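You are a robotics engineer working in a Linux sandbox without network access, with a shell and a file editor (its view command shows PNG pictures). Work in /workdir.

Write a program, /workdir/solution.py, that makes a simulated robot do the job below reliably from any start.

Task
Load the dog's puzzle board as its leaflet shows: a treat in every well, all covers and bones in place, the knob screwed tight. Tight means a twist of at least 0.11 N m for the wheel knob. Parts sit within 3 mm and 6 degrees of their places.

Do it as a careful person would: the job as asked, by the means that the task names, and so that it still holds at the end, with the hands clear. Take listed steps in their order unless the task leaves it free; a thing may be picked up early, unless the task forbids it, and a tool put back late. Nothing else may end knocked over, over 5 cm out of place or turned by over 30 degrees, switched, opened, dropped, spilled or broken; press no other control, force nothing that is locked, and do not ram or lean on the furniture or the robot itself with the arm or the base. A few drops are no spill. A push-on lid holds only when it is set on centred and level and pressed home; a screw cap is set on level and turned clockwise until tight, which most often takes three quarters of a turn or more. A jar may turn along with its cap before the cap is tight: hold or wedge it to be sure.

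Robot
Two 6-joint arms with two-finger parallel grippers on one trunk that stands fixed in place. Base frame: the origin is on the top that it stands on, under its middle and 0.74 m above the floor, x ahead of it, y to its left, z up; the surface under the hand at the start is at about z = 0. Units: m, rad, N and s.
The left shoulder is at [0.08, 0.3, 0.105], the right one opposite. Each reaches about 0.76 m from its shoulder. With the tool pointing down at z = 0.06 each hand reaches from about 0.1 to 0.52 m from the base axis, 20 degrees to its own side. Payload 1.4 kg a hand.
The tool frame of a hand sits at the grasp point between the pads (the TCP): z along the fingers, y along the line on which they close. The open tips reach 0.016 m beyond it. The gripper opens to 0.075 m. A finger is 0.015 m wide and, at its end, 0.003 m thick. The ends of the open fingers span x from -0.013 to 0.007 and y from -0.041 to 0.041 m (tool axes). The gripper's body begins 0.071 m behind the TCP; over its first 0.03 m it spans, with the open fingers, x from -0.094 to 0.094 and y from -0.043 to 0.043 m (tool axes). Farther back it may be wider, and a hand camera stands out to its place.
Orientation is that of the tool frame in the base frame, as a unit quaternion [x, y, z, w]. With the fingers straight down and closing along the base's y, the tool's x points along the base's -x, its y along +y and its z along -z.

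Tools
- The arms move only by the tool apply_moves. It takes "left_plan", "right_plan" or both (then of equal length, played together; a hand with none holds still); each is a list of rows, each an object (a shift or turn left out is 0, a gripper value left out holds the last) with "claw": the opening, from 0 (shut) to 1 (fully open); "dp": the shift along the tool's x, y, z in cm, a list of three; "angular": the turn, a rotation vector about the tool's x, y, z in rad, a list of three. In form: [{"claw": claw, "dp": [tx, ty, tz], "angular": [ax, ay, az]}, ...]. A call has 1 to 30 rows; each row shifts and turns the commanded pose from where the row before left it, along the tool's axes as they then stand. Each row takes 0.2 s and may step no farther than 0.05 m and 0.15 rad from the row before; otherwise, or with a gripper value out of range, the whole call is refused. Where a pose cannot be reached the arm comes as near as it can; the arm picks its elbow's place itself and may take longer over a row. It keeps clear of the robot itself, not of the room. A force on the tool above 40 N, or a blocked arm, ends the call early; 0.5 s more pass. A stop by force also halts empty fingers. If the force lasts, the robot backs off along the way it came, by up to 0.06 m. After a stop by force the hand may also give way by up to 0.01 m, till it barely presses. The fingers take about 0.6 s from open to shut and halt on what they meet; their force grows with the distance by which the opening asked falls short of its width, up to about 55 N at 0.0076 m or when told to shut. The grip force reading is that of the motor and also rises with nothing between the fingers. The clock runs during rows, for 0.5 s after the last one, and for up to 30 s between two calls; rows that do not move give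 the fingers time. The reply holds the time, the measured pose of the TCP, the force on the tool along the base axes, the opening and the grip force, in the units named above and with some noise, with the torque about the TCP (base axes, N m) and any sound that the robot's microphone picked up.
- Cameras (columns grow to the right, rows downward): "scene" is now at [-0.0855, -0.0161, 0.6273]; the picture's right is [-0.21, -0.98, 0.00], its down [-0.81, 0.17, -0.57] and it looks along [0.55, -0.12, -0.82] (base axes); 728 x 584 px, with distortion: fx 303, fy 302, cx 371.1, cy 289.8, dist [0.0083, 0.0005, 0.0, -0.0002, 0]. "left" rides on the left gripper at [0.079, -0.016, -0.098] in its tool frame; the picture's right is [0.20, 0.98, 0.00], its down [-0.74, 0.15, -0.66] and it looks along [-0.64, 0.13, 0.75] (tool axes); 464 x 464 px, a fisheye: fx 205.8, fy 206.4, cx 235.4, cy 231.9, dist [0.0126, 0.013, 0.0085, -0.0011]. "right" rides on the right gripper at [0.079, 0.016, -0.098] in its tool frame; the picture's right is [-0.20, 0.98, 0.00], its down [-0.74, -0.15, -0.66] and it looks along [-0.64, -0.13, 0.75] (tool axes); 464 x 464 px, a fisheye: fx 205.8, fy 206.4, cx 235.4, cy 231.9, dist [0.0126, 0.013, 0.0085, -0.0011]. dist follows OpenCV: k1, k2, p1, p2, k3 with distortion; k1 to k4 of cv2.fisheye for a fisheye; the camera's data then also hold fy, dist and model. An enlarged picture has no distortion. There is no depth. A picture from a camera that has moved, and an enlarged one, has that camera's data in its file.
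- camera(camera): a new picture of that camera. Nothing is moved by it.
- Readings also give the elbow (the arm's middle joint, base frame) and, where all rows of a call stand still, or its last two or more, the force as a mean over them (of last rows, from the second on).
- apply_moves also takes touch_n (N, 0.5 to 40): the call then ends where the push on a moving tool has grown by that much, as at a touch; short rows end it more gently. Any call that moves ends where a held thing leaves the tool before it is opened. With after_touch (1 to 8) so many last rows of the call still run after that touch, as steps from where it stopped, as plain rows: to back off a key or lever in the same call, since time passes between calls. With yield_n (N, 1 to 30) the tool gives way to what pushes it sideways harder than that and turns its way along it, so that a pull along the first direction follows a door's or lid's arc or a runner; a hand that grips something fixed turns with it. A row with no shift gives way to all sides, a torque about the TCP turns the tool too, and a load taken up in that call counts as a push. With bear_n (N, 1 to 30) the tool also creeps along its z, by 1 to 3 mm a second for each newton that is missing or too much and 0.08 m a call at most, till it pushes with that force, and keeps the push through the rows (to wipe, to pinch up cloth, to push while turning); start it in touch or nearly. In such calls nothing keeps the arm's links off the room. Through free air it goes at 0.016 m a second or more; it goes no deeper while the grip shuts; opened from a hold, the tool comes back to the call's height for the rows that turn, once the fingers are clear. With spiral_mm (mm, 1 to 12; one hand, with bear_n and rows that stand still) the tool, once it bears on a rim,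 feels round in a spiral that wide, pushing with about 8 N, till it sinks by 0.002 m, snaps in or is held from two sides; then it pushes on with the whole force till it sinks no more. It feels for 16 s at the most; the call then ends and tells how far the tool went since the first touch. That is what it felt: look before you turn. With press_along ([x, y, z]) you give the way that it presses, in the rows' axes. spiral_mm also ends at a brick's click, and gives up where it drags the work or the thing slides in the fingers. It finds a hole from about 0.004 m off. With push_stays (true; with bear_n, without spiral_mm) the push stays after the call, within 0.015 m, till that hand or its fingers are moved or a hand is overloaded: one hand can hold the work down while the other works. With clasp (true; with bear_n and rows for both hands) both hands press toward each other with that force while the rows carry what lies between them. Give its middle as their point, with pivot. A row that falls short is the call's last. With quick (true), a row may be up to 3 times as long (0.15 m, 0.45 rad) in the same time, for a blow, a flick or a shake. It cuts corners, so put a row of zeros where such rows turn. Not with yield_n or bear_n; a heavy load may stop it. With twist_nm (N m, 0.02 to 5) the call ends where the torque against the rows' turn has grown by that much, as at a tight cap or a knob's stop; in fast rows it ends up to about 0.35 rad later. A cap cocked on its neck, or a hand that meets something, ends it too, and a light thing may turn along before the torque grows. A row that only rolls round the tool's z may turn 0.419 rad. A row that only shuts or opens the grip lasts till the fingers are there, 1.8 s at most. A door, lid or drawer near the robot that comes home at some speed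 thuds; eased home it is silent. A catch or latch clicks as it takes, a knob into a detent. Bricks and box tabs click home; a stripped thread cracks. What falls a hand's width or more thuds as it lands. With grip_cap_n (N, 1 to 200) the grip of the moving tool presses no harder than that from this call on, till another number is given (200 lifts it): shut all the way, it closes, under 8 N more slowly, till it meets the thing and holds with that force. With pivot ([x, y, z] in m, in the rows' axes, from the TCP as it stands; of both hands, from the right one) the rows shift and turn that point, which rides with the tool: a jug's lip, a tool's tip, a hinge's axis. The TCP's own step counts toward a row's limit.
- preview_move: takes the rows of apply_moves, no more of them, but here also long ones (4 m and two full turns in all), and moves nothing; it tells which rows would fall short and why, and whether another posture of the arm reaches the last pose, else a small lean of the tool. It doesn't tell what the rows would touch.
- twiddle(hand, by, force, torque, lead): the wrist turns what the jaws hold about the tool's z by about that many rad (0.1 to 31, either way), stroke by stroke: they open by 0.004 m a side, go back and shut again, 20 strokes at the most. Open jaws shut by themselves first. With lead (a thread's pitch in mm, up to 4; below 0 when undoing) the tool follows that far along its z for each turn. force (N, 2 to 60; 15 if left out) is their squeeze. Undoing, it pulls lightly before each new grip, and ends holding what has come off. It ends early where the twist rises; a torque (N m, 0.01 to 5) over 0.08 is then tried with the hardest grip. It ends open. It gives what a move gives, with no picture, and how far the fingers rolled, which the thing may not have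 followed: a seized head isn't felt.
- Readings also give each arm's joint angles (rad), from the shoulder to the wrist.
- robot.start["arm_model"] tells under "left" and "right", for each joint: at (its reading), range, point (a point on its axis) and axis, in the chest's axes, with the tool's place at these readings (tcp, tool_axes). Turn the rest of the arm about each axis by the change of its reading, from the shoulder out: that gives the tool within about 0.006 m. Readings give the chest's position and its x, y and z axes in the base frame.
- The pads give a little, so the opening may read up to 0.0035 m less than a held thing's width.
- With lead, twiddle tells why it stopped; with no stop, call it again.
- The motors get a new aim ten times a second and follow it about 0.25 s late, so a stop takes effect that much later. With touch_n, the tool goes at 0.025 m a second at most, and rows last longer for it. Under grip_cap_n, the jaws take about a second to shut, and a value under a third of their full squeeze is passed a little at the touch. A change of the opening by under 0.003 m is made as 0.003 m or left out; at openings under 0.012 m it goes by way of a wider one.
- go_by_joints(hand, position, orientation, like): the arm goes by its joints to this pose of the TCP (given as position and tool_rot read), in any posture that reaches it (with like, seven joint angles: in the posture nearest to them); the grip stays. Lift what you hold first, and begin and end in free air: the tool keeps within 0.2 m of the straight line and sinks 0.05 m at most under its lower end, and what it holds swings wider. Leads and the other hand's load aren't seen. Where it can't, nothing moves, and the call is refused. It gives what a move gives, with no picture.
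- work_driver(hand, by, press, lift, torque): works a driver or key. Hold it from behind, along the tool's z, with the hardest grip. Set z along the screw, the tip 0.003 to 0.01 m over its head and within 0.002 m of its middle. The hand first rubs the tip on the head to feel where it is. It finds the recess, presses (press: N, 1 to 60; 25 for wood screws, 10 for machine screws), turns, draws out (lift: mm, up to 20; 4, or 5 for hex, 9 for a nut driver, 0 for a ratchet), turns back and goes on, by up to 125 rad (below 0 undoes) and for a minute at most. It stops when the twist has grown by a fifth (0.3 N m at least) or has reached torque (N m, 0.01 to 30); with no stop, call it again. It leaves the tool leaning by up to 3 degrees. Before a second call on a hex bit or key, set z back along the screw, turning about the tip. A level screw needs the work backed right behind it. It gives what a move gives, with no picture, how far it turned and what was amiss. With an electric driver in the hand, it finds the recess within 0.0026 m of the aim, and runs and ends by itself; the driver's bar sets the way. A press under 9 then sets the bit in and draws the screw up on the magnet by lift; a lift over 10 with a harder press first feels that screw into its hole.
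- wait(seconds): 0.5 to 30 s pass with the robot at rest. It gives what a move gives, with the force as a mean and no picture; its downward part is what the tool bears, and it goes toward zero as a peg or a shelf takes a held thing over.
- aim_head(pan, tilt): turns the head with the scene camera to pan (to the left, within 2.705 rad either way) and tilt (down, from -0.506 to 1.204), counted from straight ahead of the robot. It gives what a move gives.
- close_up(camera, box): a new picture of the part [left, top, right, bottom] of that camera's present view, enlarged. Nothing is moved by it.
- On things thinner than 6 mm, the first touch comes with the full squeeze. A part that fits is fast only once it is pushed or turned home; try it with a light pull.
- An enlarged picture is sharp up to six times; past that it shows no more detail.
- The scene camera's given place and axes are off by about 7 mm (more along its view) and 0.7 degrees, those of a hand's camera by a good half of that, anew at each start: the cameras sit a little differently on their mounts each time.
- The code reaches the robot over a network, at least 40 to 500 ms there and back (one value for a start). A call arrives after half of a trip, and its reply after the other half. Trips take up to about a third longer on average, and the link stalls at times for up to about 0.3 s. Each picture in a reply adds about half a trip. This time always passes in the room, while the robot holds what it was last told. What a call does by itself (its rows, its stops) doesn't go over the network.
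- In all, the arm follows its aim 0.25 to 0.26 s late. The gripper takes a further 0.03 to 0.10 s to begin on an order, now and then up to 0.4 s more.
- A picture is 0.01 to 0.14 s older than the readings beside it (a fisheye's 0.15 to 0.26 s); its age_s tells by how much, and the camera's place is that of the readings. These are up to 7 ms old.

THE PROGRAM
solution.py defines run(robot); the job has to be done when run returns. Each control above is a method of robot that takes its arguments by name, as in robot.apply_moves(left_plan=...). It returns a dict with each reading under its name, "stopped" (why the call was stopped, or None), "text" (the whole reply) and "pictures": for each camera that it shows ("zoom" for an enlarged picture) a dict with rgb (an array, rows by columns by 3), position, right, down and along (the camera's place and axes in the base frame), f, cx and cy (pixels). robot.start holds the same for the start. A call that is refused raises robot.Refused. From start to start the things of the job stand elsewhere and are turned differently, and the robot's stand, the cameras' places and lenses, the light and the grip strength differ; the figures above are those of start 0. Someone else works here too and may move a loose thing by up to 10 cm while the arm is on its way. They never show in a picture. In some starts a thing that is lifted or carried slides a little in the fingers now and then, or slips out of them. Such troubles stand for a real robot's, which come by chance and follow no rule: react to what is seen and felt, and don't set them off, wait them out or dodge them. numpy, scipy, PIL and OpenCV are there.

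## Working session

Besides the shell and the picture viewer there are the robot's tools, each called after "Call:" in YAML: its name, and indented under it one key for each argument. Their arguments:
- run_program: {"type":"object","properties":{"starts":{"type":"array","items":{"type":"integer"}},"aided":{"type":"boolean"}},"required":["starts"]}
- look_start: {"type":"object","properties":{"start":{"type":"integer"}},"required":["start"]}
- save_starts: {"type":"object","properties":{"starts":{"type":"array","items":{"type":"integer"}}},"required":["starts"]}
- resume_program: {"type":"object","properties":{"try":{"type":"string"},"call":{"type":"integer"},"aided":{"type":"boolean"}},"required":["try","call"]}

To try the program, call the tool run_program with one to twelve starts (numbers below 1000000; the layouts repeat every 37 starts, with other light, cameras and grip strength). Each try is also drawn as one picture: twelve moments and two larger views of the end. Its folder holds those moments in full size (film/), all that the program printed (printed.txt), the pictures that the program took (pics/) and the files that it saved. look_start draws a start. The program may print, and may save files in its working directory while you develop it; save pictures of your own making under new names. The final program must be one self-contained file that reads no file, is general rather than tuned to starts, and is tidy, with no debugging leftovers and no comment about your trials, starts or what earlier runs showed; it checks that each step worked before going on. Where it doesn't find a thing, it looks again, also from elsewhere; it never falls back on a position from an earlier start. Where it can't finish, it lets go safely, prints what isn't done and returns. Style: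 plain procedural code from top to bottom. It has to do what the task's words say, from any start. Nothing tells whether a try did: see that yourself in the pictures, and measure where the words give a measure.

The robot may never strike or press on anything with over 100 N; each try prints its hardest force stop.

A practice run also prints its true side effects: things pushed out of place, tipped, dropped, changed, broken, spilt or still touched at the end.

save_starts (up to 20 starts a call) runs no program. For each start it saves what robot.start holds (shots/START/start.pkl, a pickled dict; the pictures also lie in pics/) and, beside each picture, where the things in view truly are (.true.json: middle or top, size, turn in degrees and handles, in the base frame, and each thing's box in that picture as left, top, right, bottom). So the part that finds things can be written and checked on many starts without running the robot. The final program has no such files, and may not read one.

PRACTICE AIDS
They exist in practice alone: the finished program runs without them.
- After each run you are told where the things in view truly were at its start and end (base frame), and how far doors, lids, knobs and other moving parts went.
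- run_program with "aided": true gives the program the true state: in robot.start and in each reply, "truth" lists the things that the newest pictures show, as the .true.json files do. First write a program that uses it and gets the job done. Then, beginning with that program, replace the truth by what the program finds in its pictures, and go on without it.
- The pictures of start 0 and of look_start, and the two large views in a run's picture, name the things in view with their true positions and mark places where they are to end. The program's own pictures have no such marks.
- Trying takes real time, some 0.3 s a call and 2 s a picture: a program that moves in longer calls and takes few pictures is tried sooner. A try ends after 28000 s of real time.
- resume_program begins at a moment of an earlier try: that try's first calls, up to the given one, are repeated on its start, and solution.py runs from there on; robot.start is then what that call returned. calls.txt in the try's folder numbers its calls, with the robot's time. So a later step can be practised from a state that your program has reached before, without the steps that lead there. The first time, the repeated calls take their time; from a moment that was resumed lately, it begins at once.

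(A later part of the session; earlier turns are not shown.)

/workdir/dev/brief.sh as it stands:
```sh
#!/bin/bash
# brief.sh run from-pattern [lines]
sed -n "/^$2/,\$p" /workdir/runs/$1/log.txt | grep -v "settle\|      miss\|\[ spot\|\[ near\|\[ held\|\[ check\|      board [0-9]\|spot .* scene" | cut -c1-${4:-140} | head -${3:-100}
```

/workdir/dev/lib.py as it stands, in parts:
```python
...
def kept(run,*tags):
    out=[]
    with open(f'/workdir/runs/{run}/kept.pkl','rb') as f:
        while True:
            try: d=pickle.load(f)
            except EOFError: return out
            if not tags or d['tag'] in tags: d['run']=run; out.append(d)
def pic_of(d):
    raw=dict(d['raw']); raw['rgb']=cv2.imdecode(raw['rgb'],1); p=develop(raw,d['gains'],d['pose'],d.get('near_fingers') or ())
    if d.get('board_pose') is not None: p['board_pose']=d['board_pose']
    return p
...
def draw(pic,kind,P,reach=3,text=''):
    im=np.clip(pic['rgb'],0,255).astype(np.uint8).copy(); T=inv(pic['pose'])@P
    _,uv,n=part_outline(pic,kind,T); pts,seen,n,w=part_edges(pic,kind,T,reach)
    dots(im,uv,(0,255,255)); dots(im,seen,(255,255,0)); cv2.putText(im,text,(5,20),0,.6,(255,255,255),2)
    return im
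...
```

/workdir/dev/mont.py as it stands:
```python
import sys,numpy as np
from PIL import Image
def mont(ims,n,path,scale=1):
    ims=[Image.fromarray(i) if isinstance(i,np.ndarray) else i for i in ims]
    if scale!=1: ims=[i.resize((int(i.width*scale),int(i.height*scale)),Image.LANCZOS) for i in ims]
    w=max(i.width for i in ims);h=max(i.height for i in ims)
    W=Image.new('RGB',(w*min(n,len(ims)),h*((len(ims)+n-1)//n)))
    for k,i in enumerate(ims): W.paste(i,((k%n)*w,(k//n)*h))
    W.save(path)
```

View /workdir/pics/show.png

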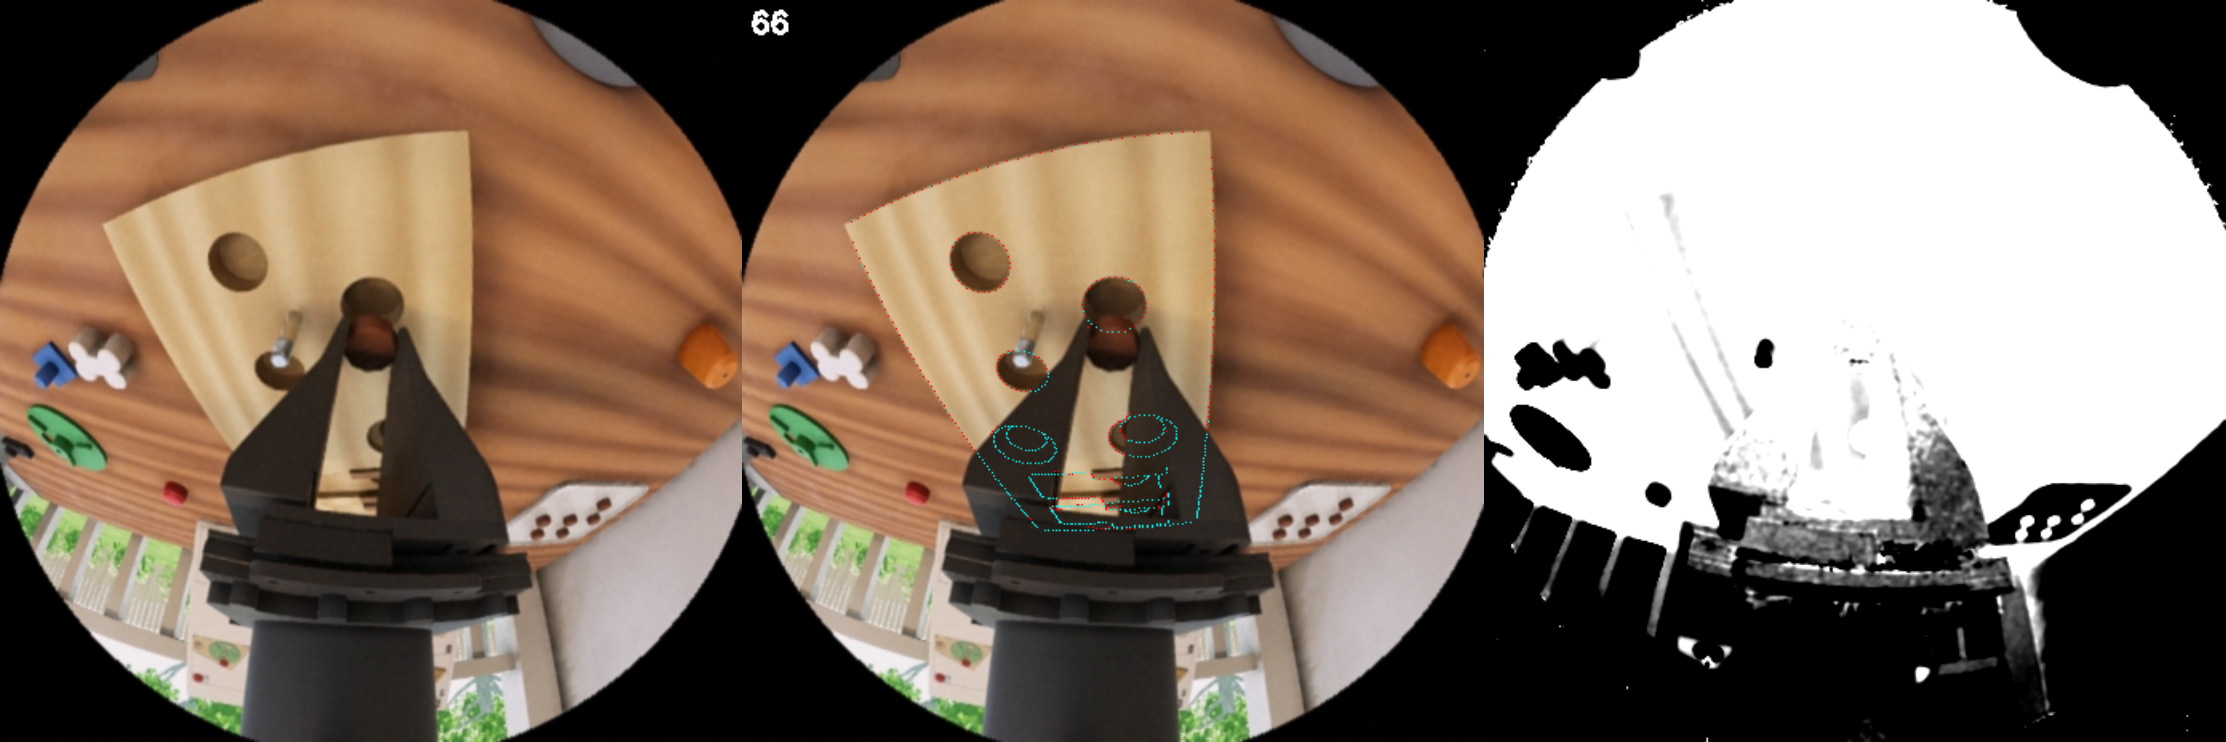

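```bash
cd /workdir && grep -n "slider" runs/023_start18/log.txt | grep "plan\|spot" | cut -c1-150 | head -12; echo; grep -n "spot slider\|survey found" runs/030_start55/log.txt | cut -c1-150 | head -70; dev/brief.sh 030_start55 "slider 2 time" 60 170
```

```text
17:    spot slider scene [483.  64.] 0.0 fit 0.54 vs [17.0, 5.0, 0.1, 0.2]
19:    spot slider on its side scene [483.  64.] 0.0 fit 0.21 vs [2.9, 5.3, -1.2, -176.3]
20:    spot slider on its end scene [483.  64.] 0.0 fit 0.13 vs [3.4, 6.5, -0.5, 82.6]
21:    spot slider scene [ 162. -362.] 0.0 fit 0.44 vs [-312.2, -422.3, -0.2, -18.8]
23:    spot slider on its side scene [ 162. -362.] 0.0 fit 0.34 vs [-298.8, -422.1, 0.2, -109.4]
24:    spot slider on its end scene [ 162. -362.] 0.0 fit 0.34 vs [-298.3, -423.0, 0.1, -109.4]
25:    spot slider scene [ 636. -125.] 0.0 fit 0.39 vs [184.0, -185.2, -1.2, 33.3]
27:    spot slider on its side scene [ 636. -125.] 0.0 fit 0.22 vs [159.1, -185.9, -0.2, -51.8]
28:    spot slider on its end scene [ 636. -125.] 0.0 fit 0.23 vs [155.1, -179.8, -0.0, -64.6]
116:    spot slider scene [465.  70.] 0.0 fit 1.0 vs [-2.4, 11.8, 2.4, 1.9]
117:    spot slider scene [ 168. -356.] 0.0 fit 0.49 vs [11.8, 3.0, 0.9, 2.1]
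119:    spot slider on its side scene [ 168. -356.] 0.0 fit 0.34 vs [25.6, 3.4, 1.0, 92.3]

17:    spot slider scene [468.  67.] 0.0 fit 1.0 vs [4.2, 9.7, 0.7, 0.5]
18:    spot slider scene [ 165. -347.] 0.0 fit 0.46 vs [-310.0, -409.5, -0.4, -18.3]
20:    spot slider on its side scene [ 165. -347.] 0.0 fit 0.33 vs [-296.3, -409.4, -0.0, -108.3]
21:    spot slider on its end scene [ 165. -347.] 0.0 fit 0.35 vs [-296.2, -409.7, 0.1, -108.2]
25:  survey found {'treat': 7, 'wheel': 1, 'knob': 1, 'cup': 2, 'slider': 1, 'bone': 2}
112:    spot slider scene [465.  70.] 0.0 fit 1.0 vs [-2.5, 11.7, 2.9, 1.8]
113:    spot slider scene [ 171. -356.] 0.0 fit 0.44 vs [12.4, 2.3, -0.1, 2.0]
115:    spot slider on its side scene [ 171. -356.] 0.0 fit 0.33 vs [26.0, 2.9, 0.2, 92.0]
116:    spot slider on its end scene [ 171. -356.] 0.0 fit 0.36 vs [26.3, 2.1, 0.2, 91.7]
120:  survey found {'treat': 7, 'wheel': 1, 'knob': 1, 'cup': 2, 'slider': 1, 'bone': 2}
287:    spot slider scene [465.  70.] 0.0 fit 1.0 vs [-2.6, 11.7, 2.9, 1.8]
288:    spot slider scene [ 171. -356.] 0.0 fit 0.44 vs [12.3, 2.5, 0.1, 2.0]
290:    spot slider on its side scene [ 171. -356.] 0.0 fit 0.31 vs [26.0, 2.8, 0.1, 92.0]
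291:    spot slider on its end scene [ 171. -356.] 0.0 fit 0.34 vs [26.4, 2.1, 0.2, 91.8]
295:  survey found {'treat': 7, 'wheel': 1, 'knob': 1, 'cup': 2, 'slider': 1, 'bone': 2}
477:    spot slider scene [465.  70.] 0.0 fit 1.0 vs [-2.6, 11.7, 3.0, 1.8]
478:    spot slider scene [ 171. -359.] 0.0 fit 0.47 vs [12.2, 2.5, 0.2, 2.0]
480:    spot slider on its side scene [ 171. -359.] 0.0 fit 0.32 vs [26.0, 3.0, 0.1, 92.2]
481:    spot slider on its end scene [ 171. -359.] 0.0 fit 0.35 vs [26.3, 2.2, 0.3, 91.7]
485:  survey found {'treat': 7, 'wheel': 1, 'knob': 1, 'cup': 2, 'slider': 1, 'bone': 2}
495:    spot slider left [467.  70.] 0.0 fit 0.87 vs [-3.1, 16.8, 5.3, 1.7]
498:    spot slider left [469.21  72.81] 0.0 fit 0.68 vs [-1.9, 12.1, 2.4, 1.6]
499:    spot slider on its side left [469.21  72.81] 0.0 fit 0.33 vs [-17.8, 19.5, 0.6, 55.2]
500:    spot slider on its end left [469.21  72.81] 0.0 fit 0.33 vs [-22.9, 23.8, 0.9, 64.0]
506:    spot slider left [467.4   71.67] 0.0 fit 0.99 vs [0.4, 14.0, 2.0, 1.9]
571:    spot slider scene [ 171. -356.] 0.0 fit 0.45 vs [12.2, 2.6, 0.4, 2.0]
573:    spot slider on its side scene [ 171. -356.] 0.0 fit 0.32 vs [26.0, 2.9, 0.2, 91.9]
574:    spot slider on its end scene [ 171. -356.] 0.0 fit 0.36 vs [26.6, 2.0, -0.1, 91.9]
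578:  survey found {'treat': 7, 'wheel': 1, 'knob': 1, 'cup': 2, 'slider': 1, 'bone': 2}
slider 2 time 1033.8 call 575
  board from head 0.78
  survey board vs [1.3, 7.5, 0.0, 1.7] tray [335. 335.] 90.0
  walls (np.float64(-0.8), np.float64(0.5100000000000011))
  survey found {'treat': 7, 'wheel': 1, 'knob': 1, 'cup': 2, 'slider': 1, 'bone': 2}
     check scene slider 2 0.0 [-3.95  3.55  1.8   0.    0.    0.  ] vs [7.9, -45.6, 1.8, 2.7]
    travel right risk 11.44 height 0.06 in 0.5
     check right slider 2 0.0 [-3.2  -4.28 -1.47 -0.    0.   -0.  ] vs [0.4, -46.8, -1.9, 2.6]
    travel left risk 4.74 height 0.06 in 0.0
    travel left risk 0.0 height 0.06 in 0.0
    travel left risk 0.0 height 0.06 in 0.0
UNFINISHED ['slider 2', 'bone 1', 'bone 2'] no loose slider was found
END 1076.2 44.87
```

View /workdir/runs/030_start55/film.png

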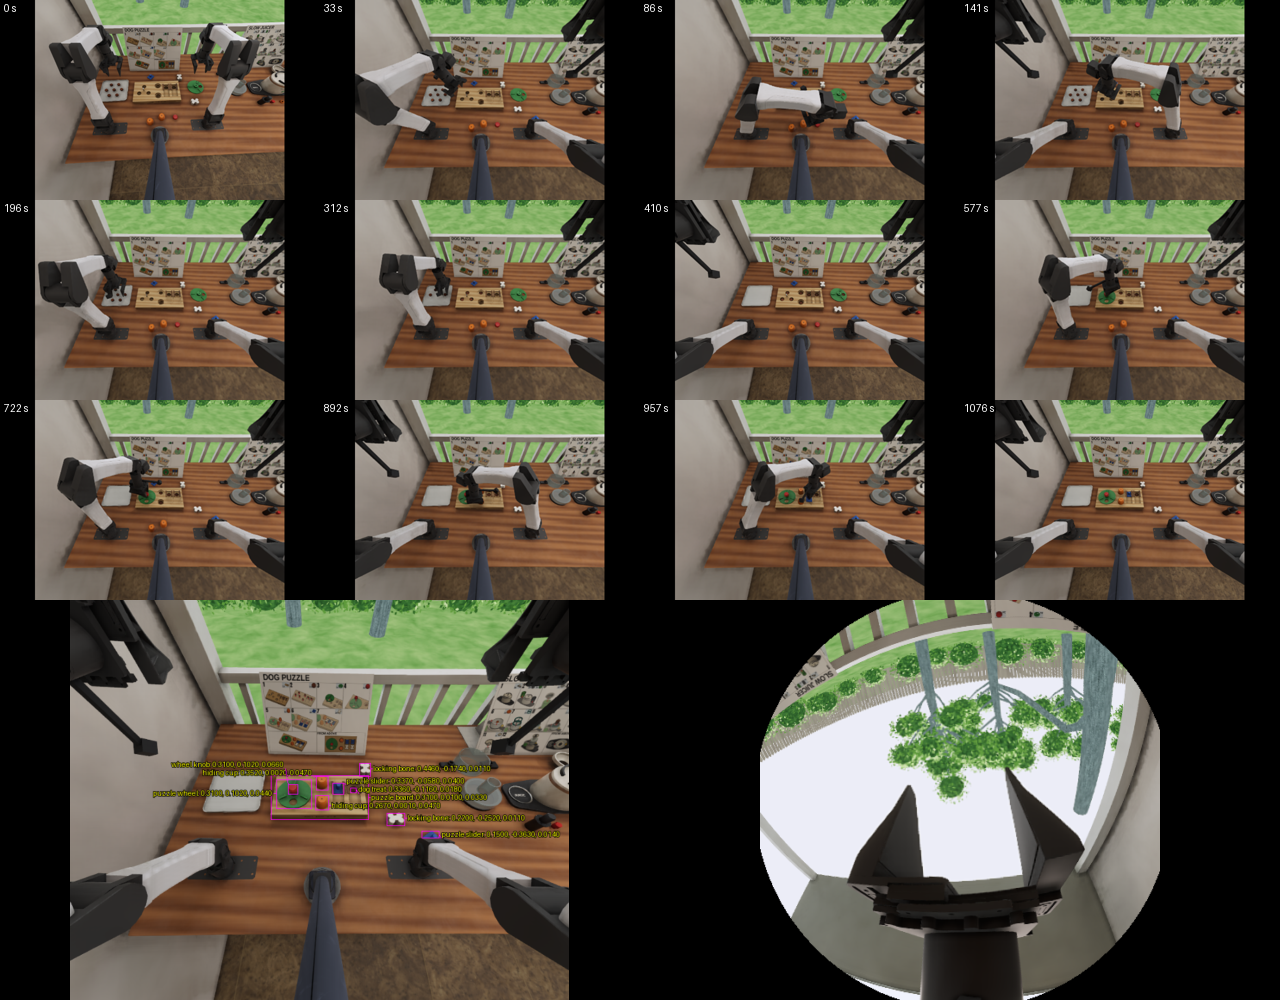

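```bash
cd /workdir && sed -n '/^cup 1 time/,/^cup 2 time/p' runs/030_start45/log.txt | grep -v "settle\|      miss\|\[ near\|\[ held\|\[ check\|\[ spot\|      board [0-9]\|spot \(bone\|slider\)\|walls\|survey board\|board from head" | cut -c1-150 | head -130
```

```text
cup 1 time 930.7 call 475
  plan cup left 0.0 tilt 0.0 turn 80.0 from [466.42  61.12  -2.29] via False
    travel left risk 9.36 height 0.06 in 0.5
    spot cup left [464.02  60.92] 0.0 fit 0.96 vs [-2.8, 11.0, 0.9, 0.0]
    near look 0.99 [0.3  0.1  0.62] vs [-2.5, 11.1, 1.5, 0.0]
    gripped 39.4 15.8
    travel left risk 0.0 height 0.09 in 0.0
   STOPPED apply_moves 964.3 stopped in row 9 (left hand): the held thing left the tool; the commanded pose is now the measured one
   LOST cup 0.01 [351.61 -29.33  52.57]
cup 1 time 964.3 call 488
    spot cup scene [338.8 -34.4] 33.0 fit 0.2 vs [-5.1, 15.4, 20.5, 0.0]
    spot cup on its side scene [338.8 -34.4] 33.0 fit 0.44 vs [-2.7, 8.7, 19.8, 157.9]
    spot cup on its head scene [338.8 -34.4] 33.0 fit 0.35 vs [-13.4, 13.3, 19.7, 0.0]
    askew cup on its side scene 0.87 29.65 vs [-1.2, 16.1, 17.3, -175.0]
    spot cup scene [437.8 -32.2] 0.0 fit 0.84 vs [2.3, 10.3, -1.8, 0.0]
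    spot cup on its side scene [437.8 -32.2] 0.0 fit 0.76 vs [0.6, 10.5, -0.7, -88.5]
    spot cup on its head scene [437.8 -32.2] 0.0 fit 0.31 vs [-7.4, 13.4, -0.8, 0.0]
  survey found {'treat': 7, 'wheel': 1, 'knob': 1, 'cup': 1, 'slider': 2, 'bone': 2, 'cup on its side': 1}
     check scene cup 1 0.29 [-0.1  -5.8   0.02  0.1  -0.07 -0.  ] vs [1.9, 15.1, 13.0, 0.0]
  plan cup on its side right 13.52 tilt 8.0 turn -0.0 from [343.78 -29.94  30.34] via False
    travel right risk 12.68 height 0.06 in 0.5
    spot cup right [343.78 -29.94] 30.34 fit 0.28 vs [-3.3, 1.5, 15.0, 0.0]
    spot cup on its side right [343.78 -29.94] 30.34 fit 0.51 vs [0.9, 5.1, 16.4, 114.3]
    spot cup on its head right [343.78 -29.94] 30.34 fit 0.31 vs [3.0, 8.8, 15.9, 0.0]
   MOVED cup on its side [  2.15 -10.93  -0.91]
    spot cup scene [338.8 -34.4] 33.0 fit 0.23 vs [-4.5, 15.2, 20.6, 0.0]
    spot cup on its side scene [338.8 -34.4] 33.0 fit 0.45 vs [-2.5, 8.5, 19.6, 157.8]
    spot cup on its head scene [338.8 -34.4] 33.0 fit 0.39 vs [-13.5, 13.2, 19.8, 0.0]
    askew cup on its side scene 0.89 30.79 vs [-10.1, 12.7, 20.9, -166.2]
    spot cup scene [437.8 -32.2] 0.0 fit 0.86 vs [2.3, 10.4, -1.8, 0.0]
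  survey found {'treat': 7, 'wheel': 1, 'knob': 1, 'cup': 1, 'slider': 2, 'bone': 2, 'cup on its side': 1}
cup 1 time 998.3 call 513
  plan cup on its side right 3.37 tilt 35.0 turn 180.0 from [345.93 -40.87  29.43] via False
    travel right risk 0.0 height 0.06 in 0.0
    spot cup right [345.93 -40.87] 29.43 fit 0.29 vs [-8.8, -3.0, 16.4, 0.0]
    spot cup on its side right [345.93 -40.87] 29.43 fit 0.47 vs [4.6, 10.3, 17.1, 108.8]
    spot cup on its head right [345.93 -40.87] 29.43 fit 0.17 vs [-13.1, -11.1, 16.9, 0.0]
    spot cup right [341.33 -41.07] 33.0 fit 0.2 vs [6.3, 13.0, 20.4, 0.0]
    spot cup on its side right [341.33 -41.07] 33.0 fit 0.45 vs [3.6, 8.9, 18.7, 106.6]
    spot cup on its head right [341.33 -41.07] 33.0 fit 0.39 vs [-1.2, 5.3, 22.0, 0.0]
    spot cup right [394.13   7.33] 0.0 fit 0.11 vs [23.8, 34.8, -13.2, 0.0]
    spot cup on its side right [394.13   7.33] 0.0 fit 0.22 vs [32.0, 40.6, -12.7, -66.0]
    spot cup on its head right [394.13   7.33] 0.0 fit 0.18 vs [19.7, 22.3, -11.3, 0.0]
    spot cup right [444.73 -38.87] 0.0 fit 0.95 vs [-0.9, 11.3, -0.8, 0.0]
   MOVED cup on its side [102.17   8.17 -30.21]
    spot cup scene [338.8 -34.4] 33.0 fit 0.2 vs [-5.2, 15.4, 20.6, 0.0]
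    spot cup on its side scene [338.8 -34.4] 33.0 fit 0.45 vs [-2.8, 8.7, 19.9, 157.9]
    spot cup on its head scene [338.8 -34.4] 33.0 fit 0.35 vs [-13.4, 13.3, 19.7, 0.0]
    askew cup on its side scene 0.86 30.04 vs [-1.4, 16.3, 17.9, -175.4]
    spot cup scene [437.8 -32.2] 0.0 fit 0.86 vs [2.4, 10.3, -1.9, 0.0]
  survey found {'treat': 7, 'wheel': 1, 'knob': 1, 'cup': 1, 'slider': 2, 'bone': 2, 'cup on its side': 1}
cup 1 time 1019.5 call 529
  plan cup on its side right 13.52 tilt 8.0 turn -0.0 from [343.64 -29.74  30.95] via False
    travel right risk 11.11 height 0.06 in 0.5
    spot cup right [343.64 -29.74] 30.95 fit 0.18 vs [5.4, 12.3, 17.2, 0.0]
    spot cup on its side right [343.64 -29.74] 30.95 fit 0.43 vs [0.4, 6.2, 16.6, 114.6]
    spot cup on its head right [343.64 -29.74] 30.95 fit 0.31 vs [2.0, 9.2, 15.8, 0.0]
    spot cup right [345.64 -38.74] 26.0 fit 0.29 vs [-3.8, 1.9, 12.2, 0.0]
    spot cup on its side right [345.64 -38.74] 26.0 fit 0.27 vs [1.4, 10.5, 12.8, -58.9]
    spot cup on its head right [345.64 -38.74] 26.0 fit 0.3 vs [2.1, 9.3, 14.6, 0.0]
    spot cup right [444.64 -18.94] 0.0 fit 0.71 vs [-0.3, 10.3, -0.2, 0.0]
    spot cup on its side right [444.64 -18.94] 0.0 fit 0.46 vs [-3.8, 9.8, 1.5, -75.5]
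    spot cup on its head right [444.64 -18.94] 0.0 fit 0.29 vs [-8.8, 10.2, 0.7, 0.0]
   MOVED cup on its side [105.05  -3.91 -31.13]
    spot cup scene [338.8 -34.4] 33.0 fit 0.2 vs [-5.3, 15.4, 20.7, 0.0]
    spot cup on its side scene [338.8 -34.4] 33.0 fit 0.43 vs [-2.9, 8.8, 20.1, 157.9]
    spot cup on its head scene [338.8 -34.4] 33.0 fit 0.36 vs [-13.3, 13.3, 19.6, 0.0]
    askew cup on its side scene 0.87 28.88 vs [-2.9, 16.0, 19.4, -175.6]
    spot cup scene [437.8 -32.2] 0.0 fit 0.84 vs [2.2, 10.4, -1.7, 0.0]
    spot cup on its side scene [437.8 -32.2] 0.0 fit 0.76 vs [0.3, 10.5, -0.4, -88.7]
    spot cup on its head scene [437.8 -32.2] 0.0 fit 0.31 vs [-7.3, 13.4, -0.8, 0.0]
  survey found {'treat': 7, 'wheel': 1, 'knob': 1, 'cup': 1, 'slider': 2, 'bone': 2, 'cup on its side': 1}
cup 1 time 1045.8 call 545
  plan cup on its side right 13.52 tilt 8.0 turn -0.0 from [342.14 -29.98  32.39] via False
    travel right risk 0.0 height 0.06 in 0.5
    spot cup right [342.14 -29.98] 32.39 fit 0.26 vs [-2.3, 1.1, 16.8, 0.0]
    spot cup on its side right [342.14 -29.98] 32.39 fit 0.42 vs [1.1, 5.9, 18.6, 113.9]
    spot cup on its head right [342.14 -29.98] 32.39 fit 0.3 vs [2.6, 8.9, 16.3, 0.0]
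    spot cup right [346.34 -38.98] 26.0 fit 0.18 vs [-4.1, 1.6, 14.1, 0.0]
    spot cup on its side right [346.34 -38.98] 26.0 fit 0.45 vs [2.7, 9.6, 10.9, -49.3]
    spot cup on its head right [346.34 -38.98] 26.0 fit 0.24 vs [3.1, 9.3, 13.4, 0.0]
    spot cup right [445.34 -21.38] 0.0 fit 0.76 vs [-0.1, 9.8, -0.2, 0.0]
    spot cup on its side right [445.34 -21.38] 0.0 fit 0.47 vs [-3.8, 9.0, 1.8, -74.4]
    spot cup on its head right [445.34 -21.38] 0.0 fit 0.31 vs [-7.8, 9.9, -0.3, 0.0]
   MOVED cup on its side [106.78  -4.18 -32.59]
    spot cup scene [338.8 -34.4] 33.0 fit 0.2 vs [-4.8, 15.5, 20.2, 0.0]
    spot cup on its side scene [338.8 -34.4] 33.0 fit 0.45 vs [-2.9, 8.7, 20.1, 157.6]
    spot cup on its head scene [338.8 -34.4] 33.0 fit 0.35 vs [-13.3, 13.3, 19.5, 0.0]
    askew cup on its side scene 0.88 28.46 vs [-5.4, 14.2, 17.9, -170.7]
    spot cup scene [437.8 -32.2] 0.0 fit 0.84 vs [2.2, 10.4, -1.7, 0.0]
    spot cup on its side scene [437.8 -32.2] 0.0 fit 0.75 vs [0.6, 10.5, -0.7, -88.5]
    spot cup on its head scene [437.8 -32.2] 0.0 fit 0.32 vs [-7.9, 13.3, -0.5, 0.0]
  survey found {'treat': 7, 'wheel': 1, 'knob': 1, 'cup': 1, 'slider': 2, 'bone': 2, 'cup on its side': 1}
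cup 1 time 1072.2 call 561
  plan cup on its side right 9.5 tilt 16.0 turn 180.0 from [339.59 -31.81  30.86] via False
    travel right risk 8.2 height 0.06 in 0.5
    spot cup right [339.59 -31.81] 30.86 fit 0.18 vs [3.5, -5.5, 18.6, 0.0]
    spot cup on its side right [339.59 -31.81] 30.86 fit 0.48 vs [4.2, 6.2, 16.1, -124.7]
    spot cup on its head right [339.59 -31.81] 30.86 fit 0.24 vs [10.6, -3.1, 17.7, 0.0]
    spot cup right [326.19 -14.41] 33.0 fit 0.14 vs [14.9, -14.1, 20.4, 0.0]
    spot cup on its side right [326.19 -14.41] 33.0 fit 0.34 vs [10.9, -19.4, 19.3, 164.5]
    spot cup on its head right [326.19 -14.41] 33.0 fit 0.12 vs [8.8, -12.6, 18.4, 0.0]
    spot cup right [359.19 -58.41] 36.4 fit 0.22 vs [4.7, 12.4, 22.5, 0.0]
    spot cup on its side right [359.19 -58.41] 36.4 fit 0.38 vs [7.4, -10.9, 22.0, -70.9]
    spot cup on its head right [359.19 -58.41] 36.4 fit 0.14 vs [15.6, -25.2, 22.8, 0.0]
    spot cup right [444.99 -51.81] 0.0 fit 0.83 vs [0.1, 10.9, -0.8, 0.0]
    spot cup on its side right [444.99 -51.81] 0.0 fit 0.27 vs [7.5, 6.7, -2.0, -47.0]
    spot cup on its head right [444.99 -51.81] 0.0 fit 0.32 vs [-4.1, 3.5, -1.2, 0.0]
   MOVED cup on its side [109.46  -1.26 -31.67]
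    spot cup scene [338.8 -34.4] 33.0 fit 0.2 vs [-4.8, 15.5, 20.2, 0.0]
    spot cup on its side scene [338.8 -34.4] 33.0 fit 0.44 vs [-2.8, 8.8, 20.0, 157.8]
    spot cup on its head scene [338.8 -34.4] 33.0 fit 0.34 vs [-13.4, 13.3, 19.6, 0.0]
    askew cup on its side scene 0.87 28.2 vs [-4.0, 15.6, 19.5, -174.0]
    spot cup scene [437.8 -32.2] 0.0 fit 0.85 vs [2.3, 10.4, -1.8, 0.0]
  survey found {'treat': 7, 'wheel': 1, 'knob': 1, 'cup': 1, 'slider': 2, 'bone': 2, 'cup on its side': 1}
cup 1 time 1101.3 call 579
  plan cup on its side right 9.28 tilt 16.0 turn 180.0 from [341.05 -30.44  32.49] via False
    travel right risk 3.15 height 0.06 in 0.5
    spot cup right [341.05 -30.44] 32.49 fit 0.15 vs [2.7, -10.9, 18.9, 0.0]
    spot cup on its side right [341.05 -30.44] 32.49 fit 0.35 vs [5.8, 3.1, 17.3, -137.8]
    spot cup on its head right [341.05 -30.44] 32.49 fit 0.23 vs [9.8, 0.6, 21.4, 0.0]
    askew cup on its side right 0.76 9.95 vs [6.4, 6.1, 14.8, -131.2]
   MOVED cup on its side [10.37 -9.44 -4.65]
    spot cup scene [338.8 -34.4] 33.0 fit 0.22 vs [-4.7, 15.1, 20.9, 0.0]
    spot cup on its side scene [338.8 -34.4] 33.0 fit 0.42 vs [-2.6, 8.6, 19.8, 157.9]
    spot cup on its head scene [338.8 -34.4] 33.0 fit 0.35 vs [-13.4, 13.2, 19.7, 0.0]
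    askew cup on its side scene 0.85 29.03 vs [-4.3, 15.1, 18.2, -171.9]
    spot cup scene [437.8 -32.2] 0.0 fit 0.84 vs [2.1, 10.4, -1.6, 0.0]
    spot cup on its side scene [437.8 -32.2] 0.0 fit 0.76 vs [0.5, 10.5, -0.5, -88.5]
    spot cup on its head scene [437.8 -32.2] 0.0 fit 0.31 vs [-7.1, 13.4, -1.0, 0.0]
```

```bash
cd /workdir && sed -n '/^cup 1 time 1101/,/^cup 2 time/p' runs/030_start45/log.txt | grep -v "settle\|      miss\|\[ near\|\[ held\|\[ check\|\[ spot\|      board [0-9]\|spot \(bone\|slider\)\|walls\|survey \|board from head\|spot .* scene" | cut -c1-150 | sed -n 8,70p; cd dev; python - <<'E'
import sys; sys.path.insert(0,'.')
from lib import *
k=[d for d in kept('030_start45','spot') if d['kind']=='cup on its side' and d['time']>964 and d['z']>0.01]
seen={}
for d in k:
    key=(d.get('hand'),d['n'])
    if key not in seen or d['fit']>seen[key]['fit']: seen[key]=d
L=list(seen.values()); L=[d for d in L if d.get('hand')][:10]+[d for d in L if not d.get('hand')][:2]
ims=[cv2.resize(draw(pic_of(d),d['kind'],d['T'],3,f"{d['n']} {d.get('hand')} {d['fit']:.2f}"),(464,464)) for d in L]
while len(ims)%4: ims.append(ims[0]*0)
cv2.imwrite('/workdir/pics/show.png',np.vstack([np.hstack(ims[i:i+4]) for i in range(0,len(ims),4)])[...,::-1])
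E
```

```text
   MOVED cup on its side [10.37 -9.44 -4.65]
    askew cup on its side scene 0.85 29.03 vs [-4.3, 15.1, 18.2, -171.9]
cup 1 time 1126.5 call 593
  plan cup on its side right 9.9 tilt 16.0 turn 180.0 from [351.42 -39.88  27.84] via False
    travel right risk 3.43 height 0.06 in 0.5
    spot cup right [351.42 -39.88] 27.84 fit 0.18 vs [0.9, 2.8, 15.8, 0.0]
    spot cup on its side right [351.42 -39.88] 27.84 fit 0.4 vs [1.3, 7.9, 15.9, 90.1]
    spot cup on its head right [351.42 -39.88] 27.84 fit 0.28 vs [9.1, 5.9, 13.4, 0.0]
    spot cup right [349.02 -37.88] 26.0 fit 0.18 vs [-0.5, 3.4, 14.1, 0.0]
    spot cup on its side right [349.02 -37.88] 26.0 fit 0.37 vs [-0.3, 9.1, 12.2, 88.3]
    spot cup on its head right [349.02 -37.88] 26.0 fit 0.26 vs [10.0, 0.9, 13.1, 0.0]
    spot cup right [448.02 -33.48] 0.0 fit 1.0 vs [-0.4, 10.9, 0.6, 0.0]
   MOVED cup on its side [ 97.22   6.76 -27.29]
    askew cup on its side scene 0.87 30.11 vs [-1.4, 16.6, 19.6, -177.1]
cup 1 time 1155.6 call 610
  plan cup on its side right 13.52 tilt 8.0 turn -0.0 from [343.58 -29.42  32.56] via False
    travel right risk 2.26 height 0.06 in 0.5
    spot cup right [343.58 -29.42] 32.56 fit 0.23 vs [4.9, 12.5, 18.3, 0.0]
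    spot cup on its side right [343.58 -29.42] 32.56 fit 0.41 vs [0.5, 6.6, 18.7, 114.5]
    spot cup on its head right [343.58 -29.42] 32.56 fit 0.34 vs [1.3, 9.4, 15.6, 0.0]
    askew cup on its side right 0.95 41.24 vs [-10.3, -2.7, 18.9, 117.4]
   MOVED cup on its side [ -8.85 -19.25  -0.66]
    askew cup on its side scene 0.87 28.95 vs [-4.6, 15.0, 18.4, -171.9]
cup 1 time 1179.7 call 623
  plan cup on its side left 7.51 tilt 23.0 turn 180.0 from [334.73 -48.67  31.9 ] via False
    travel left risk 9.1 height 0.06 in 0.5
    spot cup left [334.73 -48.67] 31.9 fit 0.28 vs [4.6, 10.8, 16.9, 0.0]
    spot cup on its side left [334.73 -48.67] 31.9 fit 0.34 vs [0.5, 7.1, 17.6, 118.3]
    spot cup on its head left [334.73 -48.67] 31.9 fit 0.26 vs [0.2, 4.8, 18.4, 0.0]
    askew cup on its side left 1.0 38.55 vs [-7.5, -3.5, 18.2, 117.9]
    near look 0.94 [ 0.06  0.53 -1.29] vs [-7.5, -2.9, 16.9, 117.7]
    gripped 42.0 8.7
   stand up cup on its side 5.87 at [156.87 163.97  38.05] lean 29.09 tilt 46.0
    travel left risk 0.0 height 0.14 in 0.0
cup 1 time 1216.2 call 636
     check scene cup 1 0.06 [-1.27  2.2   0.01  0.03  0.    0.  ] vs [-94.3, 15.1, 26.0, 0.0]
  plan cup left 0.0 tilt 0.0 turn -0.0 from [178.61 177.15  -1.58] via False
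    travel left risk 4.06 height 0.06 in 0.5
    spot cup left [176.21 176.95] 0.0 fit 0.95 vs [-8.4, 0.3, 0.5, 0.0]
    near look 0.89 [-0.43 -0.57  0.05] vs [-8.9, -0.3, 0.5, 0.0]
    gripped 39.5 15.2
    travel left risk 0.0 height 0.1 in 0.0
      held 0.91 [-0.61 -0.55  0.12  0.04  0.18  0.  ]
     miss [ 0.5  -1.13 17.92 -0.68  0.26 -0.04]
      held 0.92 [ 0.02  0.04 -0.05 -0.08 -0.    0.  ]
     miss [-0.33 -0.76 -0.25 -0.03 -0.08  0.02]
      held 0.88 [-0.   -0.02 -0.01  0.09 -0.07  0.  ]
     miss [-0.89  0.45  0.08  0.16  0.07 -0.02]
      held search
      held 0.86 [-0.45 -0.04  4.24 -0.39 -0.38 -0.  ]
     miss [-0.06  0.88 -6.61  0.47 -0.32 -0.13]
      held 0.89 [-0.17 -0.    0.19 -0.04 -0.18 -0.  ]
     miss [ 0.15  0.03 -0.63 -0.03 -0.02  0.14]
      pressed [0.59 0.36 6.08] [0.2, -1.7, 3.0]
      held 0.86 [ 0.1  -0.01 -0.15  0.02  0.45 -0.  ]
     miss [-0.    0.03  0.49 -0.35  0.53  0.17]
     covers 0.91 [-0.18  0.13  0.1  -0.06 -0.19 -0.  ]
     check left cup 1 1.0 [0. 0. 0. 0. 0. 0.] vs [0.6, 6.9, 0.5, 0.0]
cup 2 time 1286.7 call 688
```

View /workdir/pics/show.png

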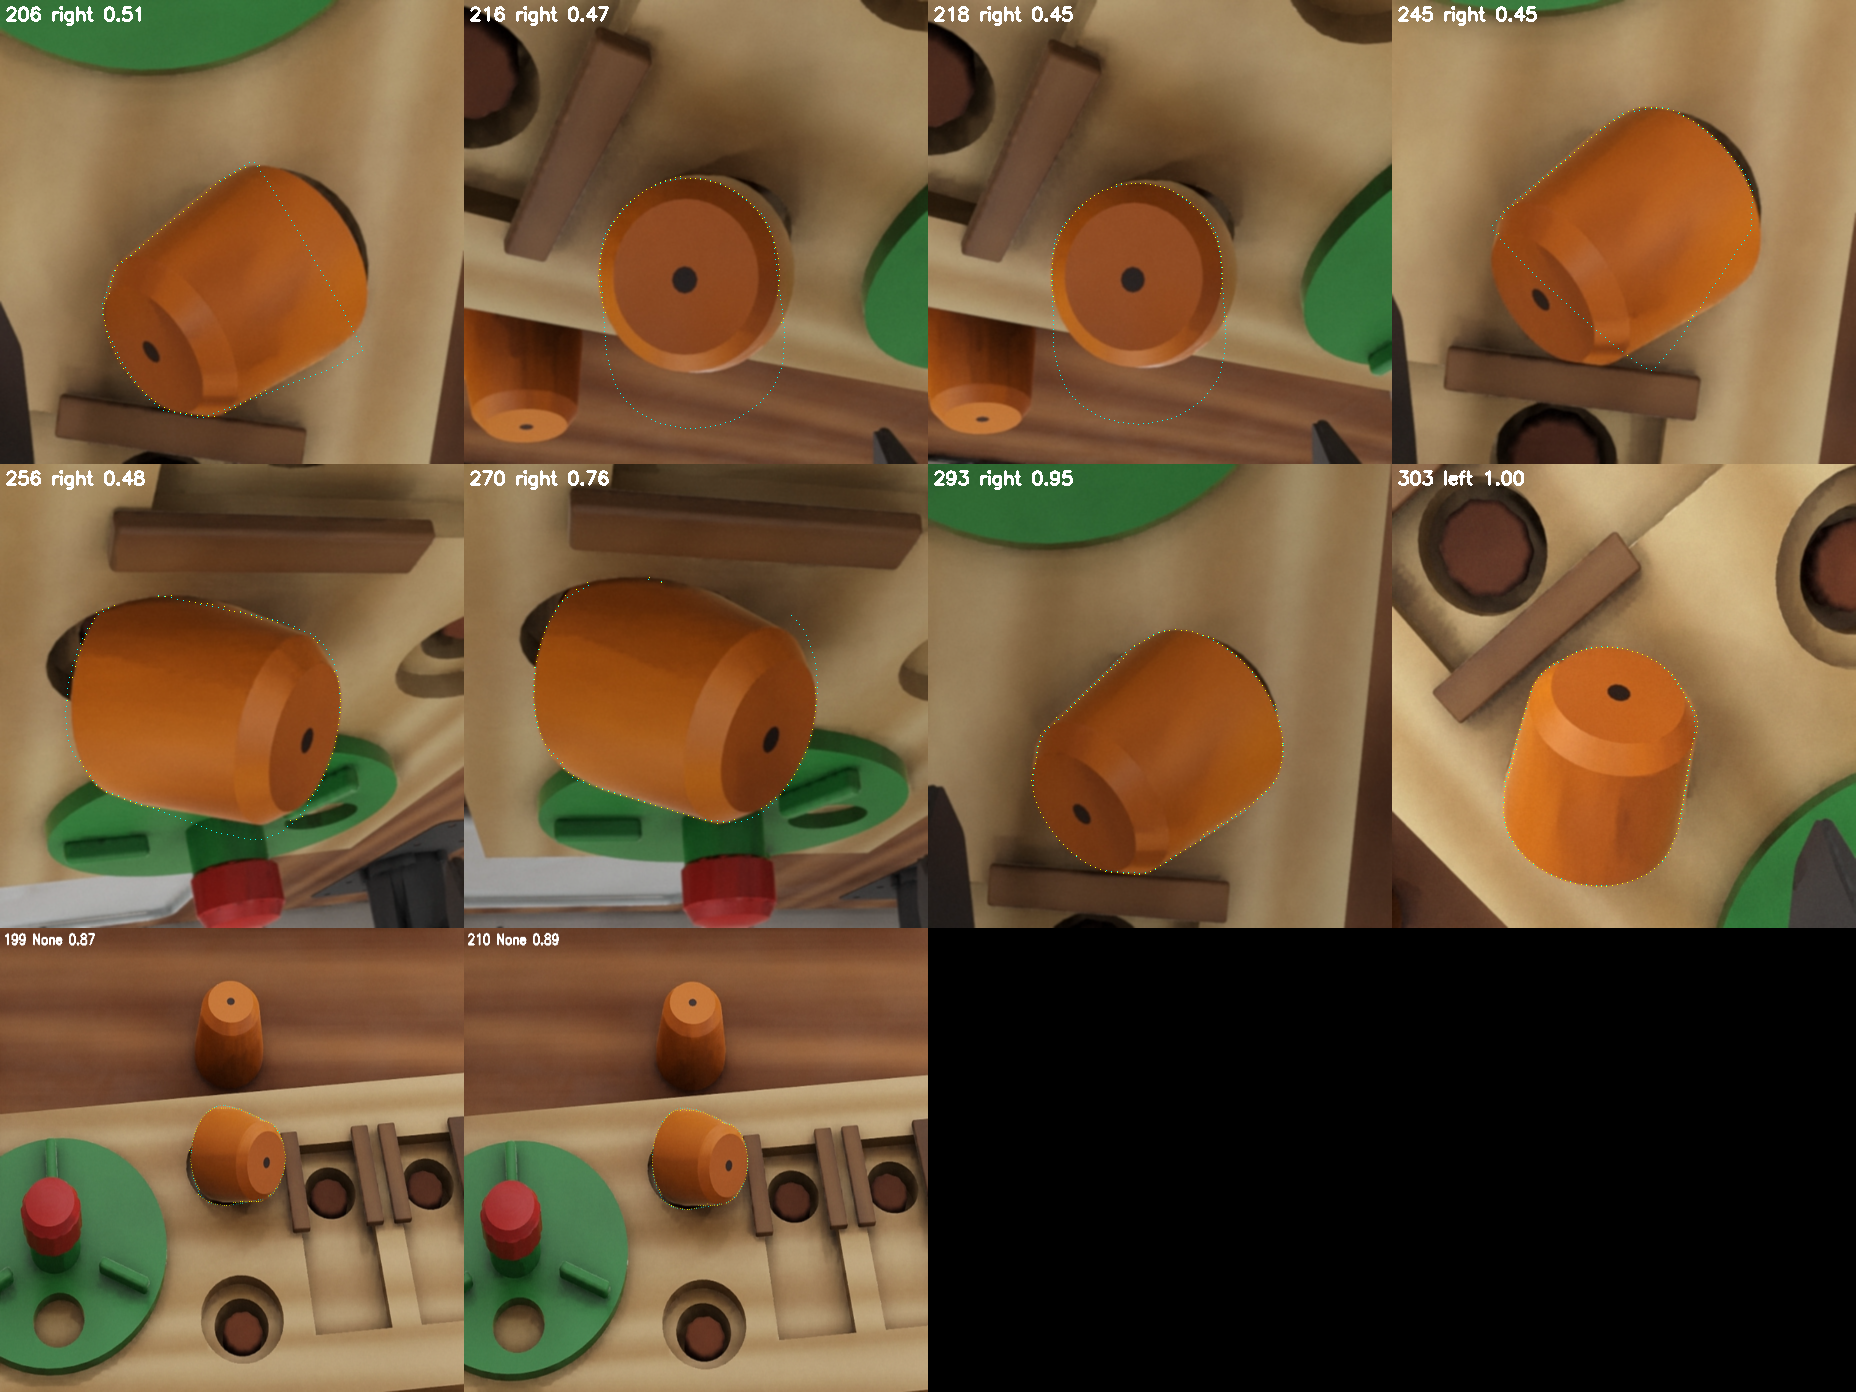

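```bash
cd /workdir && for s in 40 44 48 49 51 53; do echo "== $s"; grep "via \[\|NOT SEATED\|LOST\|STUCK\|spin\|slid \|search [0-9]" runs/030_start$s/log.txt | cut -c1-140; done; sed -n '/^bone 1 time/,/^audit/p' runs/030_start44/log.txt | grep -v "settle\|      miss\|\[ near\|\[ held\|\[ spot\|      board [0-9]\|walls\|survey \|board from head\|spot .* scene" | cut -c1-150 | head -50
```

```text
== 40
   STUCK slider 1
   STUCK slider 1
   STUCK slider 1
     slid 54.07 of 53.42
     slid 52.73 of 50.78
  plan bone right 4.63 tilt 16.0 turn 180.0 from [ 195.92 -375.62    0.52] via [210. 100.   0.]
== 44
  plan treat left 3.82 tilt 0.0 turn 40.0 from [364.9  273.88   3.57] via [284.08  -2.6   33.  ]
  plan treat left 3.82 tilt 0.0 turn -0.0 from [410.82 244.14   4.65] via [284.49   6.38  33.  ]
  plan wheel right 7.29 tilt 29.0 turn -40.0 from [ 612.71 -435.      1.36] via [150.  80.   0.]
   LOST wheel 0.0 [213.72  52.92  95.85]
     slid 54.0 of 52.84
     slid 55.43 of 54.6
   NOT SEATED bone 1
   NOT SEATED bone 1
== 48
  plan treat left 3.82 tilt 0.0 turn -0.0 from [471.82 240.75   3.53] via [272.43   0.41  33.  ]
  plan treat left 3.82 tilt 0.0 turn 80.0 from [518.01 269.9    3.94] via [273.21   0.64  33.  ]
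     slid 54.7 of 54.29
     slid 55.91 of 55.26
== 49
  plan wheel right 3.0 tilt 0.0 turn -0.0 from [ 514.14 -287.37    1.08] via [150. 100.   0.]
  plan knob right 4.15 tilt 8.0 turn 140.0 from [ 548.34 -125.38   -1.15] via [190.  60.   0.]
     slid 52.86 of 53.25
     slid 53.75 of 53.87
== 51
  plan wheel right 5.35 tilt 16.0 turn 160.0 from [538.52 -24.17   1.18] via [230. -60.   0.]
   LOST wheel 0.0 [386.57   6.58  91.29]
     slid 53.07 of 52.24
  plan slider right 3.0 tilt 0.0 turn -0.0 from [ 394.77 -153.53    1.72] via [210.   0.   0.]
     slid 52.52 of 51.82
== 53
  plan wheel right 5.7 tilt 23.0 turn -20.0 from [ 597.67 -249.2     1.4 ] via [410.  60.   0.]
   STUCK slider 1
     slid 53.66 of 53.79
     slid 53.97 of 53.83
bone 1 time 1246.8 call 731
  plan bone right 3.5 tilt 0.0 turn -90.0 from [ 332.98 -558.95   -0.96] via False
    travel right risk 0.0 height 0.06 in 0.0
    spot bone right [ 331.78 -560.15] 0.0 fit 1.0 vs [0.2, 1.1, 1.5, 1.3]
    near look 1.0 [-0.03  0.09 -0.18] vs [0.1, 1.1, 1.3, 1.3]
    gripped 38.1 16.9
    travel right risk 0.0 height 0.1 in 0.0
      held 0.95 [-0.86 -0.3  -0.51  0.1   0.26 -0.52]
     miss [-0.85 -1.89 20.9  -0.17 -0.07  0.24]
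      held 0.91 [-0.01 -0.01  0.03  0.09  0.12  0.05]
     miss [ 0.33  0.89 -1.44  0.07  0.25 -0.04]
      held 0.92 [ 0.04  0.02 -0.05  0.06 -0.02  0.01]
     miss [ 0.7   0.36 -0.27 -0.06  0.09  0.13]
      pressed [1.8  0.69 6.37] [0.5, 1.1, 1.7]
      held 0.92 [-0.01  0.03 -0.1   0.11  0.12 -0.  ]
     miss [ 0.58 -2.27  2.32 -0.52 -0.09  0.2 ]
     check right bone 1 0.9 [-0.71  2.47  0.81  0.09 -0.04  0.27] vs [-8.7, 1.7, 0.6, 1.3]
   NOT SEATED bone 1
bone 1 time 1293.3 call 760
  plan bone right 0.72 tilt 0.0 turn 180.0 from [ 327.35 -155.33   26.81] via False
    travel right risk 0.0 height 0.1 in 0.0
     check right bone 1 0.92 [-0.54  2.54  0.73  0.02 -0.26  0.26] vs [-8.8, 3.2, 0.1, 1.5]
   NOT SEATED bone 1
    near look 0.97 [ 0.15 -0.56 -0.18] vs [-8.7, 2.6, 0.6, 1.5]
    gripped 50.3 16.6
      held 0.98 [ 0.44 -0.41 -0.24  0.09 -0.3  -0.28]
     miss [ 0.33  0.86 32.13 -0.03 -0.35  0.58]
      held 0.98 [-0.02  0.03 -0.01 -0.02  0.11  0.01]
     miss [-0.79 -0.09 -1.53 -0.24  0.24 -0.27]
      held 0.98 [ 0.01 -0.05  0.06 -0.01 -0.05  0.01]
     miss [ 0.42  0.61  0.66  0.27  0.05 -0.07]
      pressed [0.49 0.66 6.44] [1.9, 0.0, 3.9]
      held 0.98 [-0.02 -0.    0.03  0.02  0.23  0.02]
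     miss [ 0.31 -0.41  1.11  0.15 -0.27 -0.  ]
     check right bone 1 0.94 [ 0.22 -0.42  0.72  0.03 -0.26 -0.06] vs [-8.4, 2.3, 0.5, 1.0]
bone 2 time 1329.6 call 790
  plan bone right 6.18 tilt 8.0 turn 180.0 from [ 154.05 -254.79    0.19] via False
    travel right risk 0.0 height 0.06 in 0.5
    spot bone right [ 152.85 -255.99] 0.0 fit 0.99 vs [-6.9, -2.0, 1.1, 1.4]
    near look 0.99 [ 0.44 -0.71 -0.26] vs [-6.4, -2.7, 0.8, 1.2]
    gripped 50.3 17.0
    travel right risk 0.0 height 0.06 in 0.5
      held 0.96 [ 1.29 -0.4   0.07 -0.03  2.34 -0.25]
     miss [ 1.88 -0.42 17.89 -0.45 -1.88  0.35]
      held 0.95 [-0.11 -0.03  0.04 -0.21  0.59 -0.08]
     miss [-0.57 -0.11 -0.62 -0.1  -0.96 -0.34]
      pressed [-0.08  0.09  6.21] [0.5, -1.8, 4.1]
      held 0.78 [ 0.02 -0.03  0.05 -0.13  0.19 -0.01]
     miss [ 0.43  1.23  0.74 -0.14 -0.83 -0.09]
     check right bone 2 0.86 [-0.3  -1.28  0.45  0.01  0.24 -0.23] vs [-7.2, 2.4, 0.7, 0.8]
```

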